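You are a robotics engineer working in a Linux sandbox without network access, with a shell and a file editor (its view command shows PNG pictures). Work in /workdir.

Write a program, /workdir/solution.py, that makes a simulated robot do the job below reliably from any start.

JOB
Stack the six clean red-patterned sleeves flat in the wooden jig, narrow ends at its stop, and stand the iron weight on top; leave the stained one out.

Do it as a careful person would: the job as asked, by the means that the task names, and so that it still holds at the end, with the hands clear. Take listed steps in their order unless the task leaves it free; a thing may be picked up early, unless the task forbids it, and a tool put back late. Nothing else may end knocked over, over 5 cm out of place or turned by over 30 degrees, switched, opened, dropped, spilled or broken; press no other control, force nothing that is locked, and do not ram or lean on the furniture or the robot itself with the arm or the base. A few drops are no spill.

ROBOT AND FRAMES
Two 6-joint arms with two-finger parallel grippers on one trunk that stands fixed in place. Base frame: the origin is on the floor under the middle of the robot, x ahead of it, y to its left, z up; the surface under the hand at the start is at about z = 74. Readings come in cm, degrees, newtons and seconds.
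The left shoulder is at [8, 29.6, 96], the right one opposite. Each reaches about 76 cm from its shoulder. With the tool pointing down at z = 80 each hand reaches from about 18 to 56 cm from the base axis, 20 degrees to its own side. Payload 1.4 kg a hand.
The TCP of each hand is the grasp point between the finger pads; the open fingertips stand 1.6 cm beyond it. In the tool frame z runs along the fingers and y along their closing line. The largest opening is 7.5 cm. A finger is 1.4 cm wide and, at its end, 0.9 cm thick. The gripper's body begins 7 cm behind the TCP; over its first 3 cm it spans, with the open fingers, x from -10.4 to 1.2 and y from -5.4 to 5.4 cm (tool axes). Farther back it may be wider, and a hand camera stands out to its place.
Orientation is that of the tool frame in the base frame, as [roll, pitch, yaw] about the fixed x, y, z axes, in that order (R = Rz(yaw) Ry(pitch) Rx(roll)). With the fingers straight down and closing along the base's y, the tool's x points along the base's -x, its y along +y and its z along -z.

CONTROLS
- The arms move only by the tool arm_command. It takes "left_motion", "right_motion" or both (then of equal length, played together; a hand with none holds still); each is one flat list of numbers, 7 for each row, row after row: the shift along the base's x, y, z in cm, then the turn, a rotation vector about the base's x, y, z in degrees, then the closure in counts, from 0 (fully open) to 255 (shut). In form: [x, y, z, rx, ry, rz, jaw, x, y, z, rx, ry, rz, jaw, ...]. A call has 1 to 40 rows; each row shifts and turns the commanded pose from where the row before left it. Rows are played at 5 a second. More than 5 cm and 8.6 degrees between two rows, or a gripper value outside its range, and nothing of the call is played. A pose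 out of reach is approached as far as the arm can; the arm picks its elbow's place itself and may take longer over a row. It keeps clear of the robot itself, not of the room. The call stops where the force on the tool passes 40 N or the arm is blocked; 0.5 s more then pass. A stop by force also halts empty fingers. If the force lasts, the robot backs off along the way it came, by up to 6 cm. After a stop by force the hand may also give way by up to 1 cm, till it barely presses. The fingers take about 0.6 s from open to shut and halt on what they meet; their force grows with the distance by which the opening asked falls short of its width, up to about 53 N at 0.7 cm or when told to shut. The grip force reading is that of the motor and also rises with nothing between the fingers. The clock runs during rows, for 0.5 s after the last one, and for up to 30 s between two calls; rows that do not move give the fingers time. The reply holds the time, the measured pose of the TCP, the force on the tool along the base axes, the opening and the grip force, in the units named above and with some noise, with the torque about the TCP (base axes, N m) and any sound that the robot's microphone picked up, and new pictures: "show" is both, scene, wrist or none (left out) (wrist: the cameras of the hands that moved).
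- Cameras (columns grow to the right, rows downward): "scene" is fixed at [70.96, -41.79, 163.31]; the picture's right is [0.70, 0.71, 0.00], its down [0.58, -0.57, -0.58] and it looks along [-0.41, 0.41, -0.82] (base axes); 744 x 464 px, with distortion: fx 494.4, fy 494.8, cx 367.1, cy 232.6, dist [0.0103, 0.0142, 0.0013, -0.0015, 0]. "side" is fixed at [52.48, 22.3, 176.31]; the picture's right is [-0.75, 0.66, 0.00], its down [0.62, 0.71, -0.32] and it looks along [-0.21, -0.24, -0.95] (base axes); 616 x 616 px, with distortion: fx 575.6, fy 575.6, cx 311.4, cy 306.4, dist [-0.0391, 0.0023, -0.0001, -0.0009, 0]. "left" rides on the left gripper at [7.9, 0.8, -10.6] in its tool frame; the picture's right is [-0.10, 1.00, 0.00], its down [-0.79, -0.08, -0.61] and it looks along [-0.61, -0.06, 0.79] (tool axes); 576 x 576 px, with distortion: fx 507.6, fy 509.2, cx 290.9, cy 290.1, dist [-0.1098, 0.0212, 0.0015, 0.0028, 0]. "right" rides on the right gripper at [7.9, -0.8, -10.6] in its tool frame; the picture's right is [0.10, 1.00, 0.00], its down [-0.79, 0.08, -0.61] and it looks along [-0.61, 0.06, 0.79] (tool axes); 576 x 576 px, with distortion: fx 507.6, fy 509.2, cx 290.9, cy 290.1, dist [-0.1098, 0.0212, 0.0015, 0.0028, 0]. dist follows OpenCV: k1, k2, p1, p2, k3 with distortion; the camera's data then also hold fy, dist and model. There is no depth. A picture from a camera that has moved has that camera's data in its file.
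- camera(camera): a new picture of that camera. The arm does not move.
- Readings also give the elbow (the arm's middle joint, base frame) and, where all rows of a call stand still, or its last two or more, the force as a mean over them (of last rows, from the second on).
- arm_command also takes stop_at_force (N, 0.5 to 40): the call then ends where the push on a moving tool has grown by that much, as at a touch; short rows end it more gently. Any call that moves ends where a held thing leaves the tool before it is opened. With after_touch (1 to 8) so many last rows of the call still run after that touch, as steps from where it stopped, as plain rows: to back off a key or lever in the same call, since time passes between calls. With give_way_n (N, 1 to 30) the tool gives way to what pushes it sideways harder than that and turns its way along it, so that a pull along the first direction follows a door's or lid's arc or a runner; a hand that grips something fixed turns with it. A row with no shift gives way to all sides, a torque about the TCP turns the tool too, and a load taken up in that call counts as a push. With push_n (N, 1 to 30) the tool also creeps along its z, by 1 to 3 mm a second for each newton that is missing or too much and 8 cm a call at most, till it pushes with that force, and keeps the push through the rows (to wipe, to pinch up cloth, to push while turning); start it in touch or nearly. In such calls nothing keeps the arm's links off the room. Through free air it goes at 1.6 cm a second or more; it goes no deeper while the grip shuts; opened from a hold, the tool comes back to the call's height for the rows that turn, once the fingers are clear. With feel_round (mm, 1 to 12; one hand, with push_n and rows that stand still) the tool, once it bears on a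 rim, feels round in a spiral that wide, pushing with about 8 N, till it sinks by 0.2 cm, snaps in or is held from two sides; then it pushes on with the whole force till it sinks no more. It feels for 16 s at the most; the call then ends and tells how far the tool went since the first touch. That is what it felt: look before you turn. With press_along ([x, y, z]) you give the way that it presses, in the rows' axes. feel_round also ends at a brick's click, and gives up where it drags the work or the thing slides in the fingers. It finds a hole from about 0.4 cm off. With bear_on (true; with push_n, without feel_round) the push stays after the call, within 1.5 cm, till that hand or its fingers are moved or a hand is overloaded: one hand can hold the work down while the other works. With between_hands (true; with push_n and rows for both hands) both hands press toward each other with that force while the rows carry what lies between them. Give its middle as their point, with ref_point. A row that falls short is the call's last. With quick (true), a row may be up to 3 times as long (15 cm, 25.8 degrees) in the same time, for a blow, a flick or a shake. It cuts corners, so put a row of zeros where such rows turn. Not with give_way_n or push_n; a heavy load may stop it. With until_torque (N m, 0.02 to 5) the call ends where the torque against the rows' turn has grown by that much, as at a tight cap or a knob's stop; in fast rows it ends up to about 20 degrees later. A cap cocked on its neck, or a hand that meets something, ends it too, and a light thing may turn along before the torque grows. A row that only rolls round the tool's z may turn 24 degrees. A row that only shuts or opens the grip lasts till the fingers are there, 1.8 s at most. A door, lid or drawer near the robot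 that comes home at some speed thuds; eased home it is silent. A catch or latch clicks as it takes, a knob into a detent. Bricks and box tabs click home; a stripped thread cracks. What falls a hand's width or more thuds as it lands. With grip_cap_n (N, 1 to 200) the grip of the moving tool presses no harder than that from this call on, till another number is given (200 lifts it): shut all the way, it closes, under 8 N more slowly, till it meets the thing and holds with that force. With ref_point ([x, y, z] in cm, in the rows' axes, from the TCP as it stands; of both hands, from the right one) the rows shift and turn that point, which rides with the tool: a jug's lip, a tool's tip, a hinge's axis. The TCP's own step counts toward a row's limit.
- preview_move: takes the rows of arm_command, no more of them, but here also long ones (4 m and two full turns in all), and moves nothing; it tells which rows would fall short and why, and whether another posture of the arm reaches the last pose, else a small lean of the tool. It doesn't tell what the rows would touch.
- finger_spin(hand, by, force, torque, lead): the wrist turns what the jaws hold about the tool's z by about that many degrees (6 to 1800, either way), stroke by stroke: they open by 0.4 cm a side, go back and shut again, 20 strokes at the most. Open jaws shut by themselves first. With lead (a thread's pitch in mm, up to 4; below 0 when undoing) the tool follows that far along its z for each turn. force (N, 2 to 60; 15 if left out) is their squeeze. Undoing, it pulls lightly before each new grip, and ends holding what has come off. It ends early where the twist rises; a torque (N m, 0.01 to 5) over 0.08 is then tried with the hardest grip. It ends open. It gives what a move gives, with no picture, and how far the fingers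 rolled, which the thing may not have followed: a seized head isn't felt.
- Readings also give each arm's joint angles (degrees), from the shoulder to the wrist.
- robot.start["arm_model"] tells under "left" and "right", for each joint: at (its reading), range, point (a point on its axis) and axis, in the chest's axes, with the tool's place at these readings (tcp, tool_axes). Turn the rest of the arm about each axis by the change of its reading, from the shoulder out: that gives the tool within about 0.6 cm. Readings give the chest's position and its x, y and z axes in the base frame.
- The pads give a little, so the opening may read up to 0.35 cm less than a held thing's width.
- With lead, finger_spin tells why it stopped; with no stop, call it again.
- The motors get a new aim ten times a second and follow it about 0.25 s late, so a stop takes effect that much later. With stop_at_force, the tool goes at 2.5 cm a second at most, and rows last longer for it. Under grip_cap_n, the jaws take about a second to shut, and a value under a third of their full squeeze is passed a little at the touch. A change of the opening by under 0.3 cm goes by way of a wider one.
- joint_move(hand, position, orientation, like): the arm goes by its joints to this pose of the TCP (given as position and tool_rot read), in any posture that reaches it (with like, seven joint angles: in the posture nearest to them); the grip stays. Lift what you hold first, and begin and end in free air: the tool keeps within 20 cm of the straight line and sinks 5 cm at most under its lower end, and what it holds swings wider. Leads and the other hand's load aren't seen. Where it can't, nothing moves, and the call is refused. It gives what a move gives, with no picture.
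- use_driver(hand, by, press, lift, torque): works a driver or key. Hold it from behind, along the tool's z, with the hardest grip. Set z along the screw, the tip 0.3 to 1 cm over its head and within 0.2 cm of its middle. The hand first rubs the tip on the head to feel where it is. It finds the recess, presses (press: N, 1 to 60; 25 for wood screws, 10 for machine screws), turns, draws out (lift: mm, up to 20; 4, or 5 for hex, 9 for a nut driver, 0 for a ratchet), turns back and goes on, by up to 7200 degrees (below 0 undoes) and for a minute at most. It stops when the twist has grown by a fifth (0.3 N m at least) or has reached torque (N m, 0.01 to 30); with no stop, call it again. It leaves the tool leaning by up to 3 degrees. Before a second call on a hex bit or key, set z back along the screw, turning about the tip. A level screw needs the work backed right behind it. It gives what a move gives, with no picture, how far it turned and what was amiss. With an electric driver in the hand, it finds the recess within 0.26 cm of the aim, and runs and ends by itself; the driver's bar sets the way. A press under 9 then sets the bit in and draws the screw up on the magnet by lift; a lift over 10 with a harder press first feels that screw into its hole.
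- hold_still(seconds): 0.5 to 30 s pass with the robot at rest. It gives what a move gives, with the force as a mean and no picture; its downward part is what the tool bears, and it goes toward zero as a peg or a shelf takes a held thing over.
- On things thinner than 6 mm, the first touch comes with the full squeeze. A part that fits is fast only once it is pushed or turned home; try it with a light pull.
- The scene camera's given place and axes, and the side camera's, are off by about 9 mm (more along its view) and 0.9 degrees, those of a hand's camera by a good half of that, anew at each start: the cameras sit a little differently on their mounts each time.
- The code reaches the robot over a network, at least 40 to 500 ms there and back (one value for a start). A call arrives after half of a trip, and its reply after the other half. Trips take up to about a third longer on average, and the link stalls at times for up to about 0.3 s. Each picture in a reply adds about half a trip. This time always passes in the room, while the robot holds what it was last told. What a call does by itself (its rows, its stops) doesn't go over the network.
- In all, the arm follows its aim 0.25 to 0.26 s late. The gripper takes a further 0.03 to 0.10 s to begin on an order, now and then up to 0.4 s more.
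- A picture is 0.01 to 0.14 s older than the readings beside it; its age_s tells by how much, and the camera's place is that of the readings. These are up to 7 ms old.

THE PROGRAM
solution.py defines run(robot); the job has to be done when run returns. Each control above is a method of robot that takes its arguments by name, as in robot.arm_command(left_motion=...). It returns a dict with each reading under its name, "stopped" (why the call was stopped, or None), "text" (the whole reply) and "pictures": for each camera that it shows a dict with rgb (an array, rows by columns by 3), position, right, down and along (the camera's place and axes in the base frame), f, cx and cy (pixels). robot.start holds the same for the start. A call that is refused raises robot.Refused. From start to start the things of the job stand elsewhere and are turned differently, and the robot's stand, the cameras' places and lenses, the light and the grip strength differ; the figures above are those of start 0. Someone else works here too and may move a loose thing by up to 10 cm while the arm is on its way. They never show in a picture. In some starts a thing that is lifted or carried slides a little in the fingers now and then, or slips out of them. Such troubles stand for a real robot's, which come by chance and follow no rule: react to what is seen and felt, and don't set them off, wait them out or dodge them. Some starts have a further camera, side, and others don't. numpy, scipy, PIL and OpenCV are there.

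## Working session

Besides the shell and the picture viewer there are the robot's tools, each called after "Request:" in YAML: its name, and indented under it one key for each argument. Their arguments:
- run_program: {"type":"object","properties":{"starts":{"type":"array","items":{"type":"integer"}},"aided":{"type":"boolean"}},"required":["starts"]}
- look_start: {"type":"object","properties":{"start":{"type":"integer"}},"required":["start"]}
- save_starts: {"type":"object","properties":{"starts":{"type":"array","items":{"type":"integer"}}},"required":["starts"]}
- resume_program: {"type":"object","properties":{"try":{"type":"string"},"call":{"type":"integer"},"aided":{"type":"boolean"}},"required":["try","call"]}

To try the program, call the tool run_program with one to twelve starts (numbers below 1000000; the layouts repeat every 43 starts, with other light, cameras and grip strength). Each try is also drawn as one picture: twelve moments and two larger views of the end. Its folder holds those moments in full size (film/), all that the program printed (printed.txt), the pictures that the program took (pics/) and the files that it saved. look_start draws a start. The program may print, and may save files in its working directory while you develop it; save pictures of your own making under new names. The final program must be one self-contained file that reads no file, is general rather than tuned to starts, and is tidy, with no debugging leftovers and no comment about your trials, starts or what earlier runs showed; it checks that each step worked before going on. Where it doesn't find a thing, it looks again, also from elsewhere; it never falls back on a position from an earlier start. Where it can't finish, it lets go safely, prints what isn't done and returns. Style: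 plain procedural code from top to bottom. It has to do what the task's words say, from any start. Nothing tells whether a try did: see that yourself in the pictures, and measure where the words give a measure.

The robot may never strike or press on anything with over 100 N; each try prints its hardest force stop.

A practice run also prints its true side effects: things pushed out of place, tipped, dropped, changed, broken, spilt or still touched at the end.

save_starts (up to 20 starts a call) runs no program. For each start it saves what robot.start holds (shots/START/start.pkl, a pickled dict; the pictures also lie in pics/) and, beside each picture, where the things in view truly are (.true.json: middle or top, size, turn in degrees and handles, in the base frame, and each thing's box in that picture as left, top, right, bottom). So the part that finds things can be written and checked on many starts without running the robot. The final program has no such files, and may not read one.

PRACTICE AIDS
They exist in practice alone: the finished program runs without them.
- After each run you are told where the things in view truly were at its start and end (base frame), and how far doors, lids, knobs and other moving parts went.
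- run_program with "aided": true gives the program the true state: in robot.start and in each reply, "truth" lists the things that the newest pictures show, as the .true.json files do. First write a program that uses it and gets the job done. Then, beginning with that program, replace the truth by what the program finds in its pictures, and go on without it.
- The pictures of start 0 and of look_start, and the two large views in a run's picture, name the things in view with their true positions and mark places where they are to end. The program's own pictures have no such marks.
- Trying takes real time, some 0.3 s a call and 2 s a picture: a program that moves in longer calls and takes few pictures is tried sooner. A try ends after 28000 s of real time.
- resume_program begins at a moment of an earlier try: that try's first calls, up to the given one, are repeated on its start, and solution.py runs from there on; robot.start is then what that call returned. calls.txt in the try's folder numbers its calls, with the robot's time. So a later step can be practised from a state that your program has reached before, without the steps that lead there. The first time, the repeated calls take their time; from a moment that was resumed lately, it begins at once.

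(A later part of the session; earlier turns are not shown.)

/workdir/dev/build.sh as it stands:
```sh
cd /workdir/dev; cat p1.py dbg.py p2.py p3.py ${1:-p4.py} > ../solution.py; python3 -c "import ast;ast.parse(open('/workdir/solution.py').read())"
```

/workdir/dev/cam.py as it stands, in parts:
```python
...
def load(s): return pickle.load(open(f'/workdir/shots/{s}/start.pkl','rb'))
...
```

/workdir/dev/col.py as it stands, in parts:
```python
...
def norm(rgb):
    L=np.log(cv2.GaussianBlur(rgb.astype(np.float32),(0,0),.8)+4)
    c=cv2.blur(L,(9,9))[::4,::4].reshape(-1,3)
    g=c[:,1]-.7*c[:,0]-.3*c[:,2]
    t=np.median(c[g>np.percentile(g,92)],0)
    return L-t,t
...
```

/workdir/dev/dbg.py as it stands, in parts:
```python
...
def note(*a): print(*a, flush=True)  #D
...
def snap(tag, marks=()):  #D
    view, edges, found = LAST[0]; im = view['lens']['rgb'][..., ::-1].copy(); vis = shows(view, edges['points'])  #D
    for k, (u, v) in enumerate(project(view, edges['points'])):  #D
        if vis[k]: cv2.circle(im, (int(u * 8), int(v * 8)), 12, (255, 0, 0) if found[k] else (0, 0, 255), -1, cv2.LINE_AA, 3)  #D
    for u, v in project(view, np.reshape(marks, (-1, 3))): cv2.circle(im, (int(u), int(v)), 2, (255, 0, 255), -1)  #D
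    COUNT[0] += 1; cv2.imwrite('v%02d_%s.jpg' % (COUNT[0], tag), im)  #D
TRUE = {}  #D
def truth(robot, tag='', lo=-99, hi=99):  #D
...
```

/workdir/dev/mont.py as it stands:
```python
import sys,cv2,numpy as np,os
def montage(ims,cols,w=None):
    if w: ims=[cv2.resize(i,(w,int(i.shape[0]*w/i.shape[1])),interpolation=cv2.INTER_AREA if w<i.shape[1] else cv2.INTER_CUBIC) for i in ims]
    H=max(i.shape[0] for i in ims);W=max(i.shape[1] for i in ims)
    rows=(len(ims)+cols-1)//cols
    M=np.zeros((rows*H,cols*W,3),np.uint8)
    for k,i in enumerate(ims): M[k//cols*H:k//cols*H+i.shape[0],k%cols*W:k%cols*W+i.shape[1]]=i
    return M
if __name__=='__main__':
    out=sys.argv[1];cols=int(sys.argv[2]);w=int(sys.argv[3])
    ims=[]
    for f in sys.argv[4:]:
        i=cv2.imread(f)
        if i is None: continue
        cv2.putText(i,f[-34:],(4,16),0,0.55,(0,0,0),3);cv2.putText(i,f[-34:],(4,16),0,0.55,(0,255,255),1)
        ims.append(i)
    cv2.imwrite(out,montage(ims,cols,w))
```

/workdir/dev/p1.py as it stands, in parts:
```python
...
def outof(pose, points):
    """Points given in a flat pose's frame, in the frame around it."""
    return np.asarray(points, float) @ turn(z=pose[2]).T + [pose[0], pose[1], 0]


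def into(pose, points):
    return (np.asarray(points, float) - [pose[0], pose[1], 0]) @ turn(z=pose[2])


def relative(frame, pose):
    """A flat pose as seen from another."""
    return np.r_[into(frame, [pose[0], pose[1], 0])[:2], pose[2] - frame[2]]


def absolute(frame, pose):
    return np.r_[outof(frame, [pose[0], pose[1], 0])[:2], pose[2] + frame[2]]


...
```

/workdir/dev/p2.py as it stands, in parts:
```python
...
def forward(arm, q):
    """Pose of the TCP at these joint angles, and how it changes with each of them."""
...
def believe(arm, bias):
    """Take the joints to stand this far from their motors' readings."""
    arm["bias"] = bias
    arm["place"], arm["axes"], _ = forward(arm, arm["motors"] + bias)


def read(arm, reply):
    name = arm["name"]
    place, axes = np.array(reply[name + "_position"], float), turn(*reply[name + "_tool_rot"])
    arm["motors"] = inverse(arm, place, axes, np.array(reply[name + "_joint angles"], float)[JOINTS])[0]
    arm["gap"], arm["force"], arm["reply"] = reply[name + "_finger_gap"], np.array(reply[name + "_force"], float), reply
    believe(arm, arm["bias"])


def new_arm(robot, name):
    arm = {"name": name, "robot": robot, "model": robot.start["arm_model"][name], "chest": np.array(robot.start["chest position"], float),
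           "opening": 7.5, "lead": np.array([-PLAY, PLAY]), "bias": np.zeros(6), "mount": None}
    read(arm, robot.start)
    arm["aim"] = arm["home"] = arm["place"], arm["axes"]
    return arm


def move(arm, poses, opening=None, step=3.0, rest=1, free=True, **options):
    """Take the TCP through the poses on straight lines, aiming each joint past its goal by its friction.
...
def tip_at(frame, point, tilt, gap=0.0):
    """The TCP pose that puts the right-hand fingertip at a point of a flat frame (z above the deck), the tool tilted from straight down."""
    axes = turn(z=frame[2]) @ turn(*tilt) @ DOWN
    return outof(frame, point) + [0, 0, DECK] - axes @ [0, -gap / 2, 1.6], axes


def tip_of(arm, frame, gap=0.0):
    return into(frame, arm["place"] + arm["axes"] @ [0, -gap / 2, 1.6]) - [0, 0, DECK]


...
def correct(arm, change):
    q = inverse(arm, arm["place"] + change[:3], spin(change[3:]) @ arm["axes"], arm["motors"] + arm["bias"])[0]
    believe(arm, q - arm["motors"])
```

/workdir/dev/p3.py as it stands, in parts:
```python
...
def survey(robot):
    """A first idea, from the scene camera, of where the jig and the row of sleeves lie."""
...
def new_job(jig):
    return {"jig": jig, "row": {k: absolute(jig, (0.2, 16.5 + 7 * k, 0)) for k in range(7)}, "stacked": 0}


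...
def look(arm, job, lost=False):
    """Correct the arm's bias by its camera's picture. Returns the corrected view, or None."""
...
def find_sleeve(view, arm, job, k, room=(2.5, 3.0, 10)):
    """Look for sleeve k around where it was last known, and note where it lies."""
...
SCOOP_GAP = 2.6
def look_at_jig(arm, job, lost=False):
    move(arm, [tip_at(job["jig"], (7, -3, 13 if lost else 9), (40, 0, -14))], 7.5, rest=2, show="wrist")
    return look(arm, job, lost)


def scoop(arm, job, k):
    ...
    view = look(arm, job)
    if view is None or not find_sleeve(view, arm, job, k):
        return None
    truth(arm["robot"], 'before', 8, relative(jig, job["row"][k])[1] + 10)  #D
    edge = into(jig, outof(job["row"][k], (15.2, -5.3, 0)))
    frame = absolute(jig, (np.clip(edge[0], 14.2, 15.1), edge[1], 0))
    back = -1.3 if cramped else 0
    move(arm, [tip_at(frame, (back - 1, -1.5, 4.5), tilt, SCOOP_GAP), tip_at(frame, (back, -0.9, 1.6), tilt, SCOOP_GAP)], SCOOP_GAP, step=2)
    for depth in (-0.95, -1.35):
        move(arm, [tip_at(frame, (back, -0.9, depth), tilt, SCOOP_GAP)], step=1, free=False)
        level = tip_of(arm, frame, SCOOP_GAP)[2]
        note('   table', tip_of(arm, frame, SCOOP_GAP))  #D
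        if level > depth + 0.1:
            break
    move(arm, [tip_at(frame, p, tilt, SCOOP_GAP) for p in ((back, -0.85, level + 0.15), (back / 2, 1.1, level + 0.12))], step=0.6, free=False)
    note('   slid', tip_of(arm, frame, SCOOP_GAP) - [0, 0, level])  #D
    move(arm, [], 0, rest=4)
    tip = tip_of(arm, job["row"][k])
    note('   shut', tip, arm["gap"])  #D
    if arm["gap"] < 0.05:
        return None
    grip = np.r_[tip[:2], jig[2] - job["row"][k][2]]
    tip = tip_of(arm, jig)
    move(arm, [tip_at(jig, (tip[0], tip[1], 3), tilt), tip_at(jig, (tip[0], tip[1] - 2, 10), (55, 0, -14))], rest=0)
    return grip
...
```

View /workdir/dev/a.png

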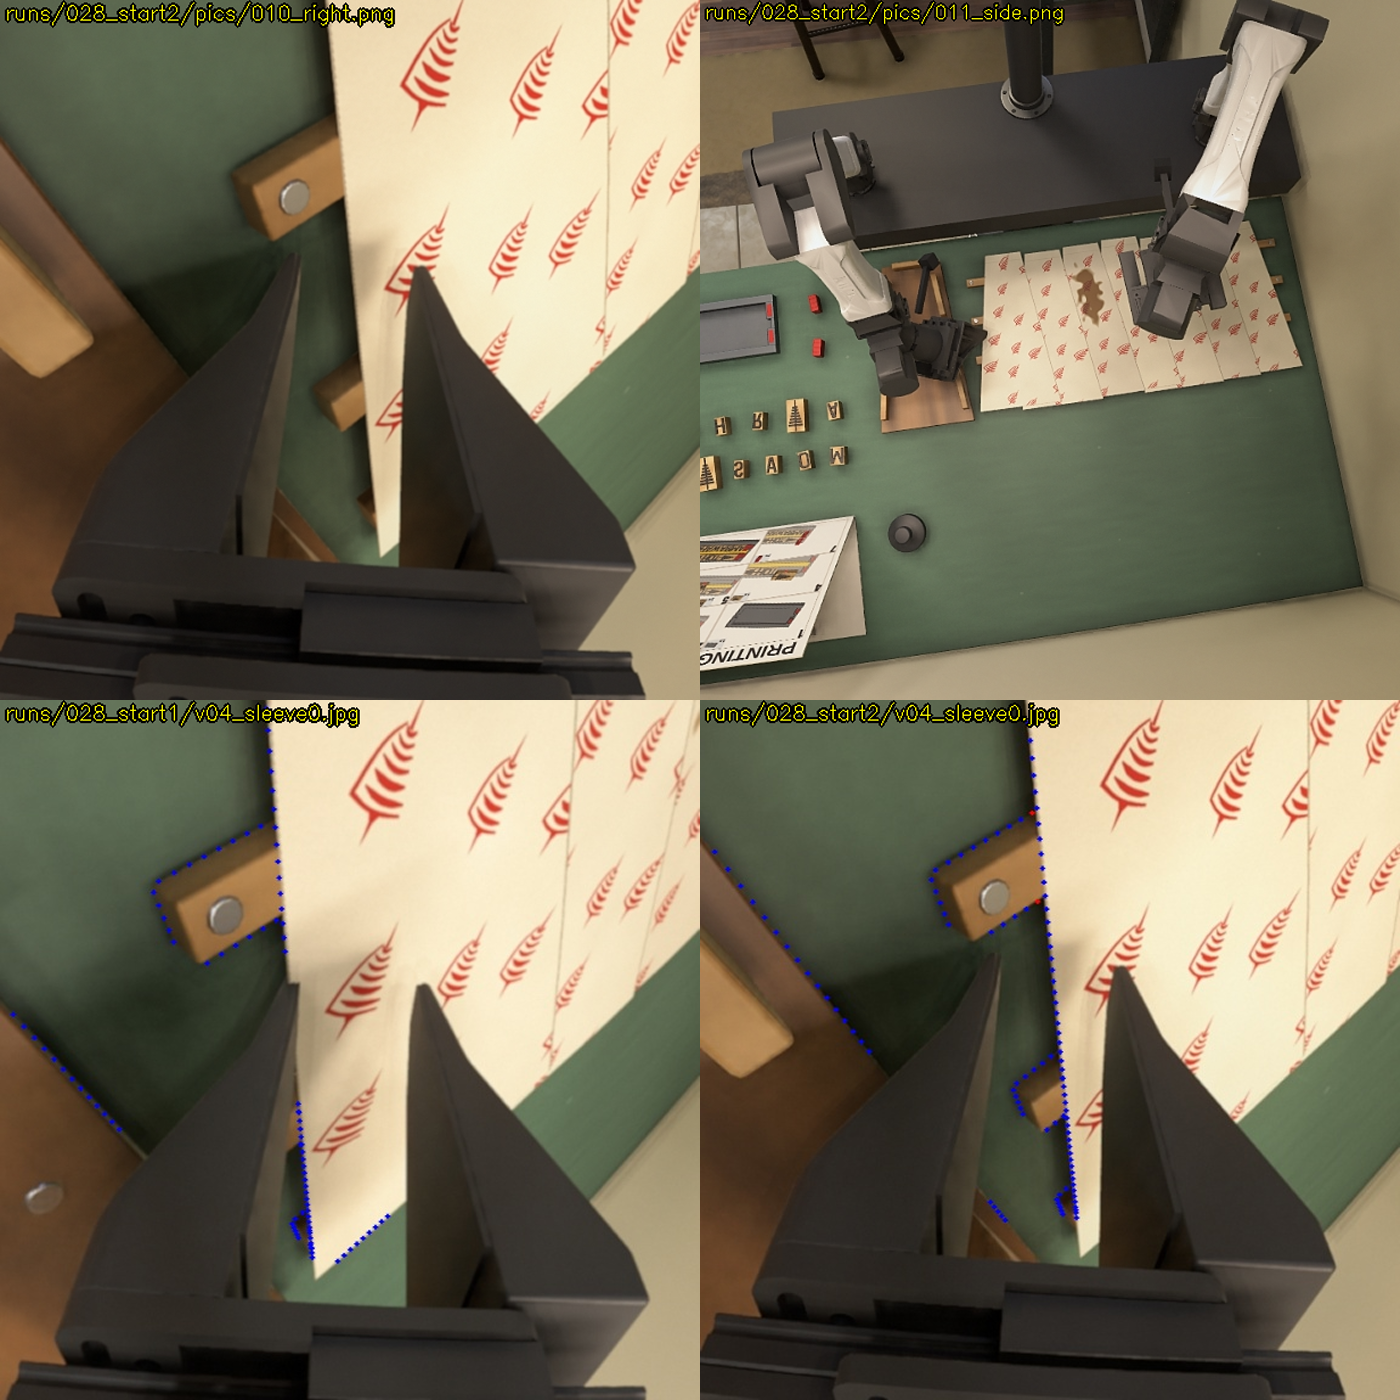

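```bash
cd /workdir; python3 - <<'E'
s=open('dev/p3.py').read()
a=s.index("    for depth in (-0.95, -1.35):")
b=s.index("    move(arm, [], 0, rest=4)")
new='''    for depth in (-1.15, -1.6):
        move(arm, [tip_at(frame, (back, -0.9, depth), tilt, SCOOP_GAP)], step=1, free=False)
        level = tip_of(arm, frame, SCOOP_GAP)[2]
        note('   table', tip_of(arm, frame, SCOOP_GAP))  #D
        if level > depth + 0.3:
            break
    for point in ((back, -1.3, 0.45), (back, -0.5, 0.3), (0.75 * back, 0.3, 0.18), (0.5 * back, 1.1, 0.15)):
        move(arm, [tip_at(frame, np.add(point, [0, 0, level]), tilt, SCOOP_GAP)], step=0.5, free=point[1] < 1)
        note('   slid', tip_of(arm, frame, SCOOP_GAP) - [0, 0, level])  #D
'''
s=s[:a]+new+s[b:]
open('dev/p3.py','w').write(s)
E
sh dev/build.sh
```

```text
(no output)
```

Request:
run_program:
  starts: [2]
  aided: true

```text
start 2: the program ran to its end; ended at 55 s after 27 calls; force stops 0; side effects: none; picture: runs/030_start2/film.png
truly, at the start (base frame, cm): red-patterned sleeve middle [33.4, 34.2, 75.0]; red-patterned sleeve middle [33.7, 26.9, 75.0]; red-patterned sleeve middle [34.0, 20.1, 75.0]; red-patterned sleeve middle [33.4, 12.9, 75.0]; red-patterned sleeve middle [34.0, -1.1, 75.0]; red-patterned sleeve middle [33.4, -8.2, 75.0]; round iron weight middle [64.8, -29.9, 76.3], turned -159.0 degrees; stained red-patterned sleeve middle [33.7, 6.1, 75.0]; red locking key middle [23.5, -42.0, 75.0], turned -83.0 degrees; red locking key middle [31.5, -42.0, 75.0], turned -98.0 degrees; steel printing frame middle [26.0, -59.5, 74.9], turned -90.0 degrees; spit picture block middle [42.8, -46.5, 75.2], turned -2.0 degrees; letter r block middle [42.8, -53.0, 75.2], turned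 -96.0 degrees; letter a block middle [42.8, -40.0, 75.2], turned -87.0 degrees; letter o block middle [50.5, -45.6, 75.2], turned -85.0 degrees; letter a block middle [50.5, -51.1, 75.2], turned 88.0 degrees
truly, at the end (base frame, cm): red-patterned sleeve middle [33.4, 34.2, 75.0]; red-patterned sleeve middle [33.7, 26.9, 75.0]; red-patterned sleeve middle [34.0, 20.1, 75.0]; red-patterned sleeve middle [33.5, 12.8, 75.0]; red-patterned sleeve middle [34.6, -0.7, 75.0]; red-patterned sleeve middle [33.6, -23.9, 75.9]; round iron weight middle [64.8, -29.9, 76.3], turned -159.0 degrees; stained red-patterned sleeve middle [34.0, 6.1, 75.0]; letter a block middle [42.8, -40.0, 75.2], turned -87.0 degrees; red locking key middle [31.5, -42.0, 75.0], turned -98.0 degrees; letter m block middle [50.5, -40.0, 75.2], turned -94.0 degrees; red locking key middle [23.5, -42.0, 75.0], turned -83.0 degrees; spit picture block middle [42.8, -46.5, 75.2], turned -2.0 degrees; letter o block middle [50.5, -45.6, 75.2], turned -85.0 degrees
0.8  1.  -4. ] gap 2.59 
   slid [-1.18 -1.24  0.37]
  mv r t 18.1 err [-0.27 -0.06 -0.04] [-0.1   0.18  0.03] F [ 1.1 -0.8  2.7] gap 2.59 
   slid [-1.57 -0.56  0.26]
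  mv r t 19.7 err [-0.05  0.07  0.04] [ 0.26 -0.17 -0.02] F [-4.4 -1.3  3.1] gap 2.59 
   slid [-1.02  0.39  0.22]
  mv r t 21.1 err [-0.02 -0.13  0.11] [ 0.24  0.01 -0.35] F [-6.8 -3.8  4.9] gap 2.57 
   slid [-0.67  0.98  0.26]
   shut [14.97 -3.18  0.41] 0.14
  mv r t 24.6 err [ 0.43 -0.21 -0.26] [-1.4  -0.52 -1.04] F [-1.6  1.6 -4.2] gap 0.14 
  mv r t 26.3 err [ 0.93 -0.24 -0.64] [-2.29 -0.75 -1.22] F [-1.4  2.5  0.9] gap 0.14 
  mv r t 29.3 err [-0.07  0.09  0.05] [ 0.15  0.11 -0.18] F [ 2.8 -2.9 -4.4] gap 0.14 
   laid [15.11 -3.09  2.55] 0.14
  mv r t 33.9 err [-0.01  0.02 -0.09] [-0.2   0.02  0.07] F [ 3.5 -3.  -3.4] gap 2.07 
   dump 4
   cam [ 0.  0. -0.] [ 0.6   1.18 -1.25 -1.13 -3.09 -2.63] 69 0.53
   cam [ 0.  0. -0.] [ 0.61  1.19 -1.27 -1.09 -3.1  -2.63] 68 0.52
   cam [ 0.  0. -0.] [ 0.61  1.2  -1.27 -1.11 -3.12 -2.65] 68 0.53
     TRUE laid [ 0.1 -0.6  5.3] z2.7 [ 1.1 24.5 -3.8] z0.1 s[ 0.4 30.3  1.3] z0.1 [-0.  37.3  0.2] z0.1 [ 0.5 44.5  0.2] z0.1 [ 0.2 51.5 -0.6] z0.1 [-0.1 58.5  0.6] z0.1
  mv r t 38.2 err [ 0.06 -0.09  0.12] [ 0.01 -0.65  0.02] F [ 3.5 -3.5 -0.8] gap 7.46 
   dump 5
   cam [ 0.  0. -0.] [-0.32 -0.35 -0.32  1.11  0.45 -0.21] 234 0.77
   cam [-0.3 -0.3 -0. ] [-0.02 -0.05 -0.32  1.13  0.45 -0.21] 234 0.77
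   cam [-0.5 -0.5 -0. ] [ 0.18  0.15 -0.32  1.14  0.46 -0.21] 234 0.77
  mv r t 41.9 err [-0.24  0.04 -0.  ] [-0.11  0.82 -0.03] F [-4.3 -1.7  1.1] gap 7.46 
   dump 6
   cam [ 0.  0. -0.] [ 0.23 -0.07  0.36 -0.58 -0.35 -0.63] 109 1.01
   sleeve 1 [ 0.93 24.73 -4.51] [ 0.    0.13  0.01 -0.56  0.04 -0.36] 128 [1.01 0.98]
     TRUE before [ 1.1 24.5 -3.8] z0.1 s[ 0.4 30.3  1.3] z0.1
  mv r t 45.5 err [-0.05 -0.12 -0.02] [-0.41 -0.01 -0.17] F [-3.4 -2.   3.7] gap 2.59 
  mv r t 47.1 err [0.28 0.37 0.7 ] [ 1.7  -0.67  0.45] F [-5.3 -2.8  7.4] gap 2.59 
   table [ 0.31 -0.48 -0.44]
  mv r t 48.5 err [ 0.14 -0.04 -0.28] [-0.14 -0.05 -0.16] F [ 3.3  1.8 -4.4] gap 2.59 
   slid [ 0.14 -1.35  0.17]
  mv r t 50.0 err [0.09 0.1  0.03] [ 0.04 -0.44 -0.11] F [-1.6 -1.1 -1.2] gap 2.59 
   slid [ 0.11 -0.4   0.33]
  mv r t 51.4 err [ 0.03 -0.05 -0.03] [-0.06 -0.13  0.17] F [-3.2 -2.2  3.5] gap 2.59 
   slid [0.03 0.25 0.15]
  mv r t 52.8 err [-0.   -0.11 -0.07] [-0.07  0.05  0.14] F [-4.5 -2.8  2.8] gap 2.59 
   slid [-0.01  0.98  0.08]
   shut [14.93 -3.33  0.67] 0.01
```

```bash
cd /workdir; head -20 runs/030_start2/printed.txt; ls runs/030_start2 runs/030_start2/pics; cd runs/030_start2; python3 ../../dev/mont.py ../../dev/a.png 3 560 $(ls pics/*right.png | sed -n '5,8p') $(ls pics/*side.png | sed -n '3p') film/11*.png
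```

```text
[ 18.5 -21.    1. ]
  mv r t 3.8 err [-0.17 -0.09  0.15] [-0.34 -0.13  0.2 ] F [ 3.9 -4.   0. ] gap 7.5 
   dump 1
   cam [-2.   2.5  4. ] [ 0.97  0.87 -0.75 -2.17 -0.76 -0.86] 163 0.96
[ 19.53 -24.37   1.  ] [ 1.85  0.91 -0.06 -1.15  1.99 -1.52]
  mv r t 6.8 err [ 0.08 -0.12 -0.12] [-0.15 -0.08  0.14] F [-3.9  5.7  2. ] gap 2.01 
   dump 2
   cam [ 0.  0. -0.] [ 0.5   0.47  0.08 -0.24 -0.27  0.54] 105 0.89
  mv r t 9.7 err [-0.1   0.05 -0.02] [ 0.22 -0.26  0.09] F [ 4.5 -1.9 -0.6] gap 7.53 
   dump 3
   cam [ 0.  0. -0.] [-0.11 -0.66 -0.16 -0.56  0.79 -0.7 ] 111 0.97
   sleeve 0 [-0.17 16.57 -1.08] [-0.   -0.01 -0.01  0.08 -0.04  0.  ] 128 [0.98 0.99]
     TRUE before [-0.1 16.5 -0.6] z0.1 [ 0.5 23.5 -0.2] z0.1
  mv r t 13.6 err [-0.21 -0.06 -0.26] [-0.18  1.04 -0.45] F [-4.2 -2.1  2.4] gap 2.57 
  mv r t 15.2 err [-0.59 -0.08  0.45] [ 0.55  1.46 -0.37] F [-0.7 -5.  10.8] gap 2.57 
   table [-1.95 -0.95 -0.69]
  mv r t 16.6 err [ 0.12  0.06 -0.08] [-0.08 -0.01 -0.24] F [-0.8  1.  -4. ] gap 2.59 
   slid [-1.18 -1.24  0.37]
  mv r t 18.1 err [-0.27 -0.06 -0.04] [-0.1   0.18  0.03] F [ 1.1 -0.8  2.7] gap 2.59 
   slid [-1.57 -0.56  0.26]
runs/030_start2:
calls.txt
d01.pkl
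d02.pkl
d03.pkl
d04.pkl
d05.pkl
d06.pkl
film
film.png
pics
printed.txt
solution.py
v01_lost.jpg
v02_jig0.jpg
v03_sleeve0.jpg
v04_nolook.jpg
v05_check.jpg
v06_sleeve1.jpg

runs/030_start2/pics:
000_left.json
000_left.png
000_right.json
000_right.png
000_scene.json
000_scene.png
000_side.json
000_side.png
001_right.json
001_right.png
002_right.json
002_right.png
004_right.json
004_right.png
005_side.json
005_side.png
018_right.json
018_right.png
021_right.json
021_right.png
022_side.json
022_side.png
023_right.json
023_right.png
025_right.json
025_right.png
026_side.json
026_side.png
```

View /workdir/dev/a.png

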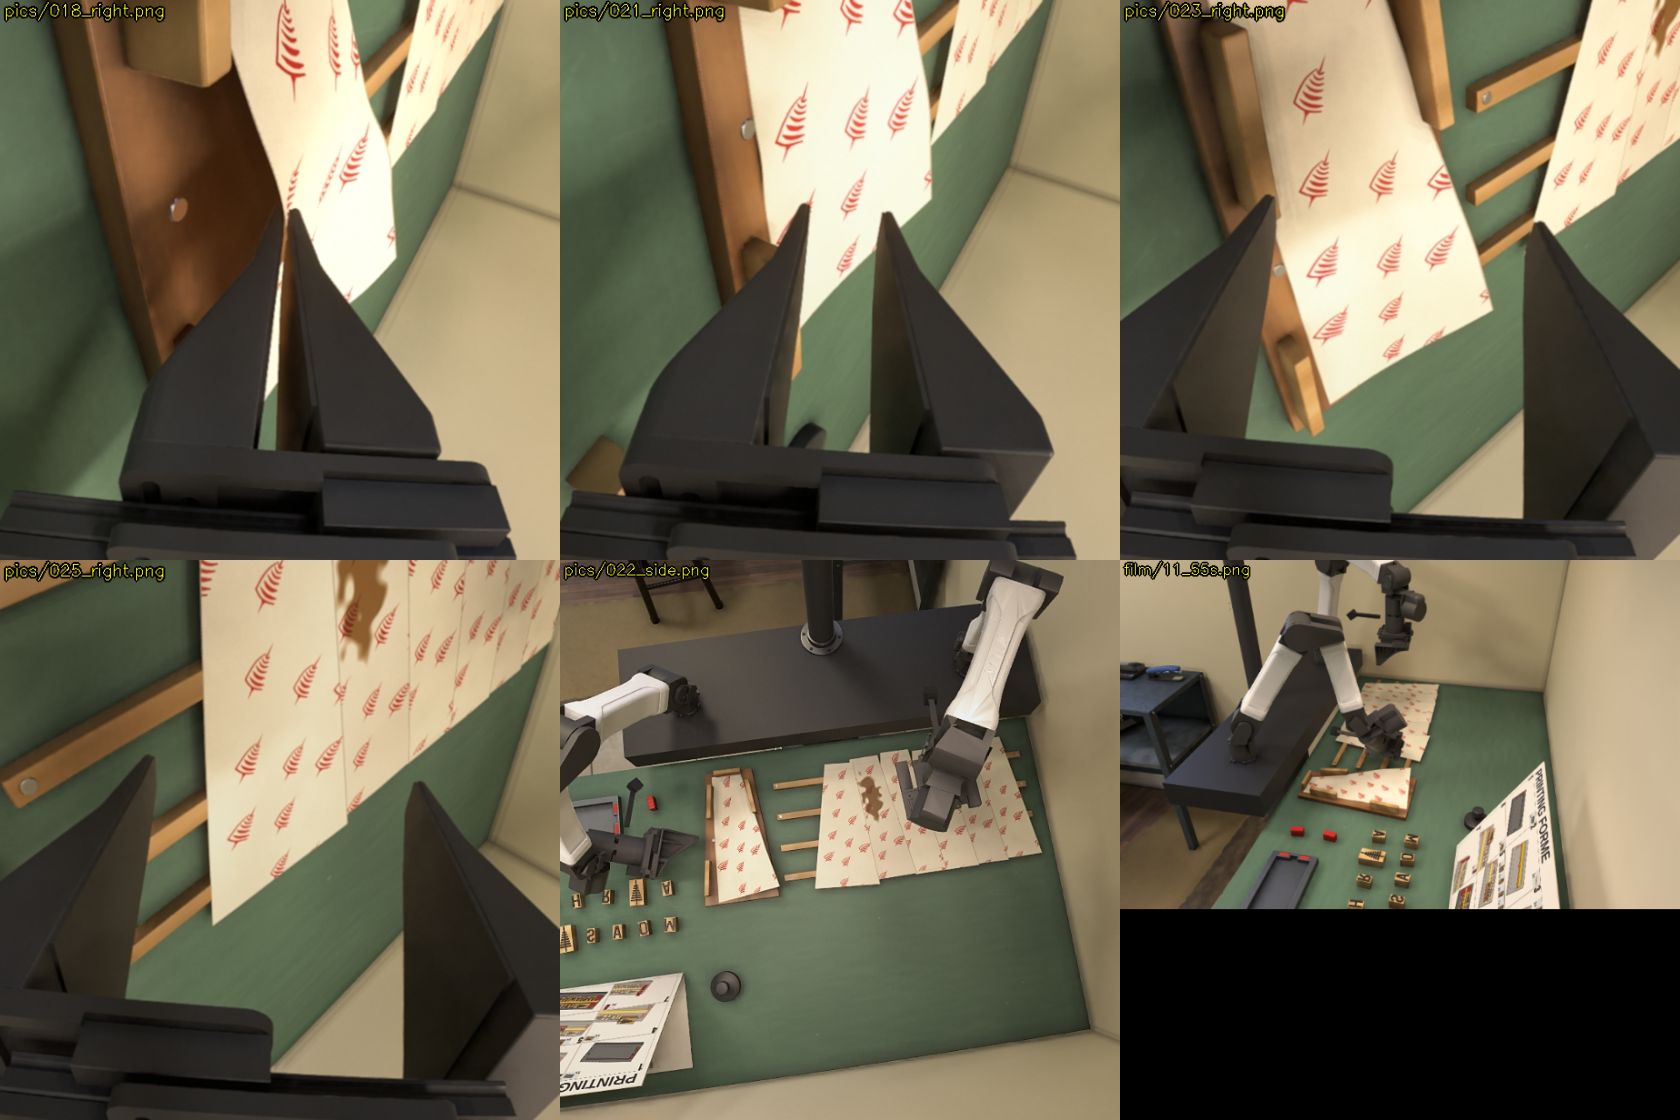

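```bash
cd /workdir; python3 - <<'E'
import json,glob
f=sorted(glob.glob('shots/2/pics/*side*.true.json'))[0]
d=json.load(open(f))
print(type(d), d.keys() if isinstance(d,dict) else len(d))
L=d if isinstance(d,list) else d.get('things',d)
for t in L:
    if 'sleeve' in t['name'] or 'weight' in t['name']: print(t)
E
grep -h "TRUE\|laid\|shut" runs/025_start1/printed.txt | head -30
```

```text
<class 'dict'> dict_keys(['time_s', 'things'])
{'name': 'red-patterned sleeve', 'centre': [33.4, 34.2, 75.0], 'corners': [[19.7, 36.8, 75.0], [19.7, 31.2, 75.0], [46.6, 28.3, 75.0], [46.4, 40.3, 75.0]], 'top_z': 75.1, 'box': [462, 194, 530, 327]}
{'name': 'red-patterned sleeve', 'centre': [33.7, 26.9, 75.0], 'corners': [[20.0, 29.8, 75.0], [20.0, 24.2, 75.0], [46.7, 20.7, 75.0], [46.9, 32.7, 75.1]], 'top_z': 75.1, 'box': [441, 235, 494, 334]}
{'name': 'red-patterned sleeve', 'centre': [34.0, 20.1, 75.0], 'corners': [[20.3, 22.8, 75.0], [20.3, 17.2, 75.0], [47.1, 14.1, 75.0], [47.1, 26.1, 75.1]], 'top_z': 75.1, 'box': [387, 208, 461, 346]}
{'name': 'red-patterned sleeve', 'centre': [33.4, 12.9, 75.0], 'corners': [[19.7, 15.8, 75.0], [19.7, 10.2, 75.0], [46.5, 6.8, 75.0], [46.5, 18.8, 75.1]], 'top_z': 75.1, 'box': [353, 208, 424, 342]}
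{'name': 'red-patterned sleeve', 'centre': [34.0, -1.1, 75.0], 'corners': [[20.3, 1.8, 75.0], [20.3, -3.8, 75.0], [47.1, -7.1, 75.0], [47.1, 4.9, 75.1]], 'top_z': 75.1, 'box': [284, 220, 355, 361]}
{'name': 'red-patterned sleeve', 'centre': [33.4, -8.2, 75.0], 'corners': [[19.7, -5.2, 75.0], [19.7, -10.8, 75.0], [46.4, -14.3, 75.0], [46.6, -2.3, 75.1]], 'top_z': 75.1, 'box': [247, 221, 318, 362]}
{'name': 'round iron weight', 'centre': [64.8, -29.9, 76.3], 'size': [6.2, 6.2, 4.6], 'yaw': -159.0, 'tilt': 0, 'foot_top_z': [74.0, 78.6], 'box': [165, 452, 199, 486]}
{'name': 'stained red-patterned sleeve', 'centre': [33.7, 6.1, 75.0], 'corners': [[20.0, 8.8, 75.0], [20.0, 3.2, 75.0], [46.9, 0.3, 75.0], [46.7, 12.3, 75.1]], 'top_z': 75.1, 'box': [319, 214, 392, 349]}
```

```bash
cd /workdir; cat >> dev/dbg.py <<'E'
def held(arm, job, tag, near=None):  #D
    robot = arm['robot']  #D
    if 'truth' not in robot.start: return  #D
    if 'J' not in TRUE: truth(robot)  #D
    rep = robot.camera(camera='side' if 'side' in robot.start['pictures'] else 'scene')  #D
    tip = tip_of(arm, job['jig']); ts = [t for t in rep['truth'] if 'sleeve' in t['name']]  #D
    t = min(ts, key=lambda t: np.linalg.norm((into(TRUE['J'], t['centre']) - [0, 0, 75] - tip - [-1, 4, 0]) * [1, 1, 3]))  #D
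    c = into(TRUE['J'], t['corners']) - [0, 0, 75]  #D
    note('     HELD', tag, 'tip', tip.round(1), 'NF', c[0].round(1), 'NN', c[1].round(1), 'WN', c[2].round(1), 'WF', c[3].round(1), 'C', (into(TRUE['J'], t['centre']) - [0, 0, 75]).round(1))  #D
E
cat > dev/e1.py <<'E'


def scoop2(arm, job, k, pitch, deep, final):
    jig = job["jig"]
    cramped = relative(jig, job["row"][k])[1] < 20
    tilt = (pitch, 0, -14)
    move(arm, [tip_at(job["row"][k], (9, -8, 9), (44, 0, -14))], 7.5, rest=2, show="wrist")
    view = look(arm, job)
    if view is None or not find_sleeve(view, arm, job, k):
        return None
    edge = into(jig, outof(job["row"][k], (15.2, -5.3, 0)))
    frame = absolute(jig, (np.clip(edge[0], 14.2, 15.1), edge[1], 0))
    back = -1.3 if cramped else 0
    G = 1.9 / np.sin(np.radians(pitch))
    move(arm, [tip_at(frame, (back - 1, -1.5, 4.5), tilt, G), tip_at(frame, (back, -0.9, 1.6), tilt, G)], G, step=2)
    for depth in (-1.15, -1.6):
        move(arm, [tip_at(frame, (back, -0.9, depth), tilt, G)], step=1, free=False)
        level = tip_of(arm, frame, G)[2]
        note('   table', tip_of(arm, frame, G))
        if level > depth + 0.3:
            break
    held(arm, job, 'touch')
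    for point in ((back, -1.3, 0.45), (back, -0.5, 0.3), (0.75 * back, 0.3, 0.18), (0.2 * back, deep, 0.15)):
        move(arm, [tip_at(frame, np.add(point, [0, 0, level]), tilt, G)], step=0.5, free=point[1] < 1)
        note('   slid', tip_of(arm, frame, G) - [0, 0, level])
    held(arm, job, 'slid')
    if final != pitch:
        tilt = (final, 0, -14)
        move(arm, [tip_at(frame, (0, deep + 0.7, level + 0.8), tilt, G)], step=0.8)
        held(arm, job, 'turned')
    move(arm, [], 0, rest=4, show="wrist")
    tip = tip_of(arm, job["row"][k])
    note('   shut', tip, arm["gap"])
    held(arm, job, 'shut')
    if arm["gap"] < 0.05:
        move(arm, [(arm["place"] + [0, -1, 5], arm["axes"])])
        return None
    grip = np.r_[tip[0], -4.0, jig[2] - job["row"][k][2]]
    tip = tip_of(arm, jig)
    move(arm, [tip_at(jig, (tip[0], tip[1], 3), tilt), tip_at(jig, (tip[0], tip[1] - 2, 10), (55, 0, -14))], rest=0)
    return grip


def lay2(arm, job, grip):
    jig, yaw = job["jig"], -14 + np.clip(grip[2], -7, 7)
    x, y = grip[0] + 0.2, grip[1]
    believe(arm, job["bias at jig"])
    way = [(x + 4, y + 4.5, 13, 72), (x + 4, y + 2.5, 8.5, 72), (x + 2.5, y + 1, 5.2, 67), (x, y, 2.5, 61)]
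    for p in way:
        move(arm, [tip_at(jig, p[:3], (p[3], 0, yaw))], step=3 if p is way[0] else 1.5, rest=2, show="wrist" if p is way[-1] else "none")
        held(arm, job, 'way')
    move(arm, [], 2, rest=3)
    move(arm, [tip_at(jig, (x, y - 3, 2.5), (61, 0, yaw)), tip_at(jig, (x, y - 3.5, 5), (61, 0, -14))], step=1.2, rest=2, show="wrist")
    job["stacked"] += 1
    truth(arm["robot"], 'laid', -9, 9)


def run(robot):
    right, left = new_arm(robot, "right"), new_arm(robot, "left")
    job = survey(robot)
    look_at_jig(right, job, lost=True); snap('lost')
    read_place = forward(right, right["motors"])[0]
    shift = np.r_[(read_place - right["place"])[:2], 0]
    job = new_job(job["jig"] + shift)
    correct(right, np.r_[shift, 0, 0, 0])
    move(right, [tip_at(job["jig"], (14, -6.5, 5), (61, 0, -14))], 2, rest=2, show="wrist")
    look(right, job); snap('jig0')
    job["bias at jig"] = right["bias"]
    move(left, [(left["place"] + [-3, 8, 12], left["axes"])])
    for k, v in enumerate([(42, 1.8, 42), (46, 2.5, 46), (55, 2.5, 55), (32, 1.6, 55), (62, 2.5, 62), (32, 1.6, 60)]):
        note('VARIANT', k, v)
        for attempt in range(2):
            grip = scoop2(right, job, k, *v)
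            if grip is not None:
                break
        else:
            return
        del job["row"][k]
        lay2(right, job, grip)
        move(right, [tip_at(job["jig"], (12, -3, 10), (45, 0, -14))], rest=0)
E
sh dev/build.sh e1.py
```

```text
(no output)
```

Request:
run_program:
  starts: [2]
  aided: true

```text
start 2: the program ran to its end; ended at 236 s after 151 calls; force stops 1, the hardest at 40 N; side effects: none; picture: runs/031_start2/film.png
truly, at the start (base frame, cm): red-patterned sleeve middle [33.4, 34.2, 75.0]; red-patterned sleeve middle [33.7, 26.9, 75.0]; red-patterned sleeve middle [34.0, 20.1, 75.0]; red-patterned sleeve middle [33.4, 12.9, 75.0]; red-patterned sleeve middle [34.0, -1.1, 75.0]; red-patterned sleeve middle [33.4, -8.2, 75.0]; round iron weight middle [64.8, -29.9, 76.3], turned -159.0 degrees; stained red-patterned sleeve middle [33.7, 6.1, 75.0]; red locking key middle [23.5, -42.0, 75.0], turned -83.0 degrees; red locking key middle [31.5, -42.0, 75.0], turned -98.0 degrees; steel printing frame middle [26.0, -59.5, 74.9], turned -90.0 degrees; spit picture block middle [42.8, -46.5, 75.2], turned -2.0 degrees; letter r block middle [42.8, -53.0, 75.2], turned -96.0 degrees; letter a block middle [42.8, -40.0, 75.2], turned -87.0 degrees; letter o block middle [50.5, -45.6, 75.2], turned -85.0 degrees; letter a block middle [50.5, -51.1, 75.2], turned 88.0 degrees
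truly, at the end (base frame, cm): red-patterned sleeve middle [33.4, 34.2, 75.0]; red-patterned sleeve middle [33.7, 26.9, 75.0]; red-patterned sleeve middle [35.1, 22.0, 75.1]; red-patterned sleeve middle [33.9, -24.9, 75.4]; red-patterned sleeve middle [33.5, -24.7, 75.3]; red-patterned sleeve middle [33.5, -24.7, 75.2]; round iron weight middle [64.8, -29.9, 76.3], turned -159.0 degrees; stained red-patterned sleeve middle [34.8, -25.1, 75.4]
1 0.37 0.7 ] [ 1.2  -0.66 -0.15] F [-4.1 -4.   4.2] gap 2.14 
   table [ 0.43 -0.5  -0.42]
     HELD touch tip [15.6 39.8  0.5] NF [ 1.  42.2  0. ] NN [27.6 38.   0. ] WN [28.  50.   0.1] WF [ 1.2 47.8  0. ] C [14.8 44.5  0. ]
  mv r t 208.8 err [ 0.33  0.2  -0.04] [ 0.62 -0.73  0.39] F [ 2.9  3.2 -5.6] gap 2.14 
   slid [ 0.35 -1.09  0.42]
  mv r t 210.3 err [0.55 0.38 0.41] [ 0.49 -0.65 -0.62] F [-1.6 -2.2 -0.7] gap 2.14 
   slid [ 0.58 -0.12  0.72]
  mv r t 211.7 err [-0.1  -0.07 -0.09] [-0.16  0.18  0.  ] F [-3.8 -4.   3.4] gap 2.14 
   slid [-0.11  0.23  0.09]
  mv r t 213.7 err [0.16 0.01 0.12] [-0.1   0.13 -0.12] F [-3.4 -4.6  3.2] gap 2.14 
   slid [0.16 2.51 0.27]
     HELD slid tip [15.4 42.9  0.8] NF [ 1.2 43.6  0. ] NN [27.6 38.5  0. ] WN [28.4 50.4  0.1] WF [ 1.6 49.2  0.1] C [15.  45.4  0. ]
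   shut [14.61 -2.39  0.49] 0.0
     HELD shut tip [15.3 42.8  0.5] NF [ 1.2 43.7  0. ] NN [27.6 38.6  0. ] WN [28.6 50.5  0.1] WF [ 1.6 49.3  0.1] C [15.  45.5  0. ]
  mv r t 218.1 err [0.21 0.21 0.84] [ 0.91 -0.96 -0.03] F [ 1.9  4.3 -2.7] gap 0.0 
  mv r t 219.9 err [-0.19 -0.45 -0.39] [-0.79  0.45 -0.  ] F [ 3.9  3.6 -3. ] gap 7.48 
   dump 10
   cam [ 0.  0. -0.] [ 0.   -0.04  0.   -0.12  0.24 -0.09] 139 1.03
   sleeve 4 [ 1.21 47.15 -5.03] [-0.   -0.31 -0.05  0.28 -0.15  0.24] 176 [1.03 1.  ]
  mv r t 223.1 err [-0.15 -0.09 -0.26] [-0.43  0.27  0.09] F [-4.3 -2.3  2.8] gap 2.15 
  mv r t 224.8 err [0.24 0.47 0.75] [ 1.03 -0.72  0.22] F [-3.3 -2.4  5.8] gap 2.14 
   table [ 0.27 -0.41 -0.39]
     HELD touch tip [15.5 40.6  0.6] NF [ 1.2 43.7  0. ] NN [27.6 38.6  0. ] WN [28.6 50.5  0.1] WF [ 1.6 49.3  0.1] C [15.  45.5  0. ]
  mv r t 226.8 err [ 0.06  0.09 -0.35] [ 0.1  -0.13  0.17] F [ 2.2  4.3 -5. ] gap 2.12 
   slid [ 0.06 -1.21  0.1 ]
  mv r t 228.3 err [-0.03  0.11  0.  ] [-0.13  0.1  -0.13] F [-0.7 -2.3 -1. ] gap 2.12 
   slid [-0.03 -0.39  0.3 ]
  mv r t 229.7 err [0.04 0.09 0.06] [-0.01  0.06 -0.15] F [-3.2 -3.8  3.8] gap 2.12 
   slid [0.04 0.38 0.24]
  mv r t 231.7 err [ 0.01 -0.04  0.12] [ 0.1  -0.08  0.24] F [-3.5 -5.3  3.9] gap 2.12 
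   slid [0.   2.47 0.27]
     HELD slid tip [15.2 43.5  0.8] NF [ 1.3 45.3  0. ] NN [27.4 38.7  0. ] WN [29.  50.6  0. ] WF [ 2.  50.8  0.1] C [15.2 46.3  0.1]
   shut [14.34 -2.39  0.79] 0.0
     HELD shut tip [15.3 43.5  0.8] NF [ 1.3 45.4  0. ] NN [27.4 38.8  0. ] WN [29.  50.7  0. ] WF [ 2.  51.   0.1] C [15.3 46.5  0.1]
  mv r t 236.1 err [0.29 0.25 0.66] [ 0.83 -0.85 -0.02] F [ 3.   3.2 -2.3] gap 0.0
```

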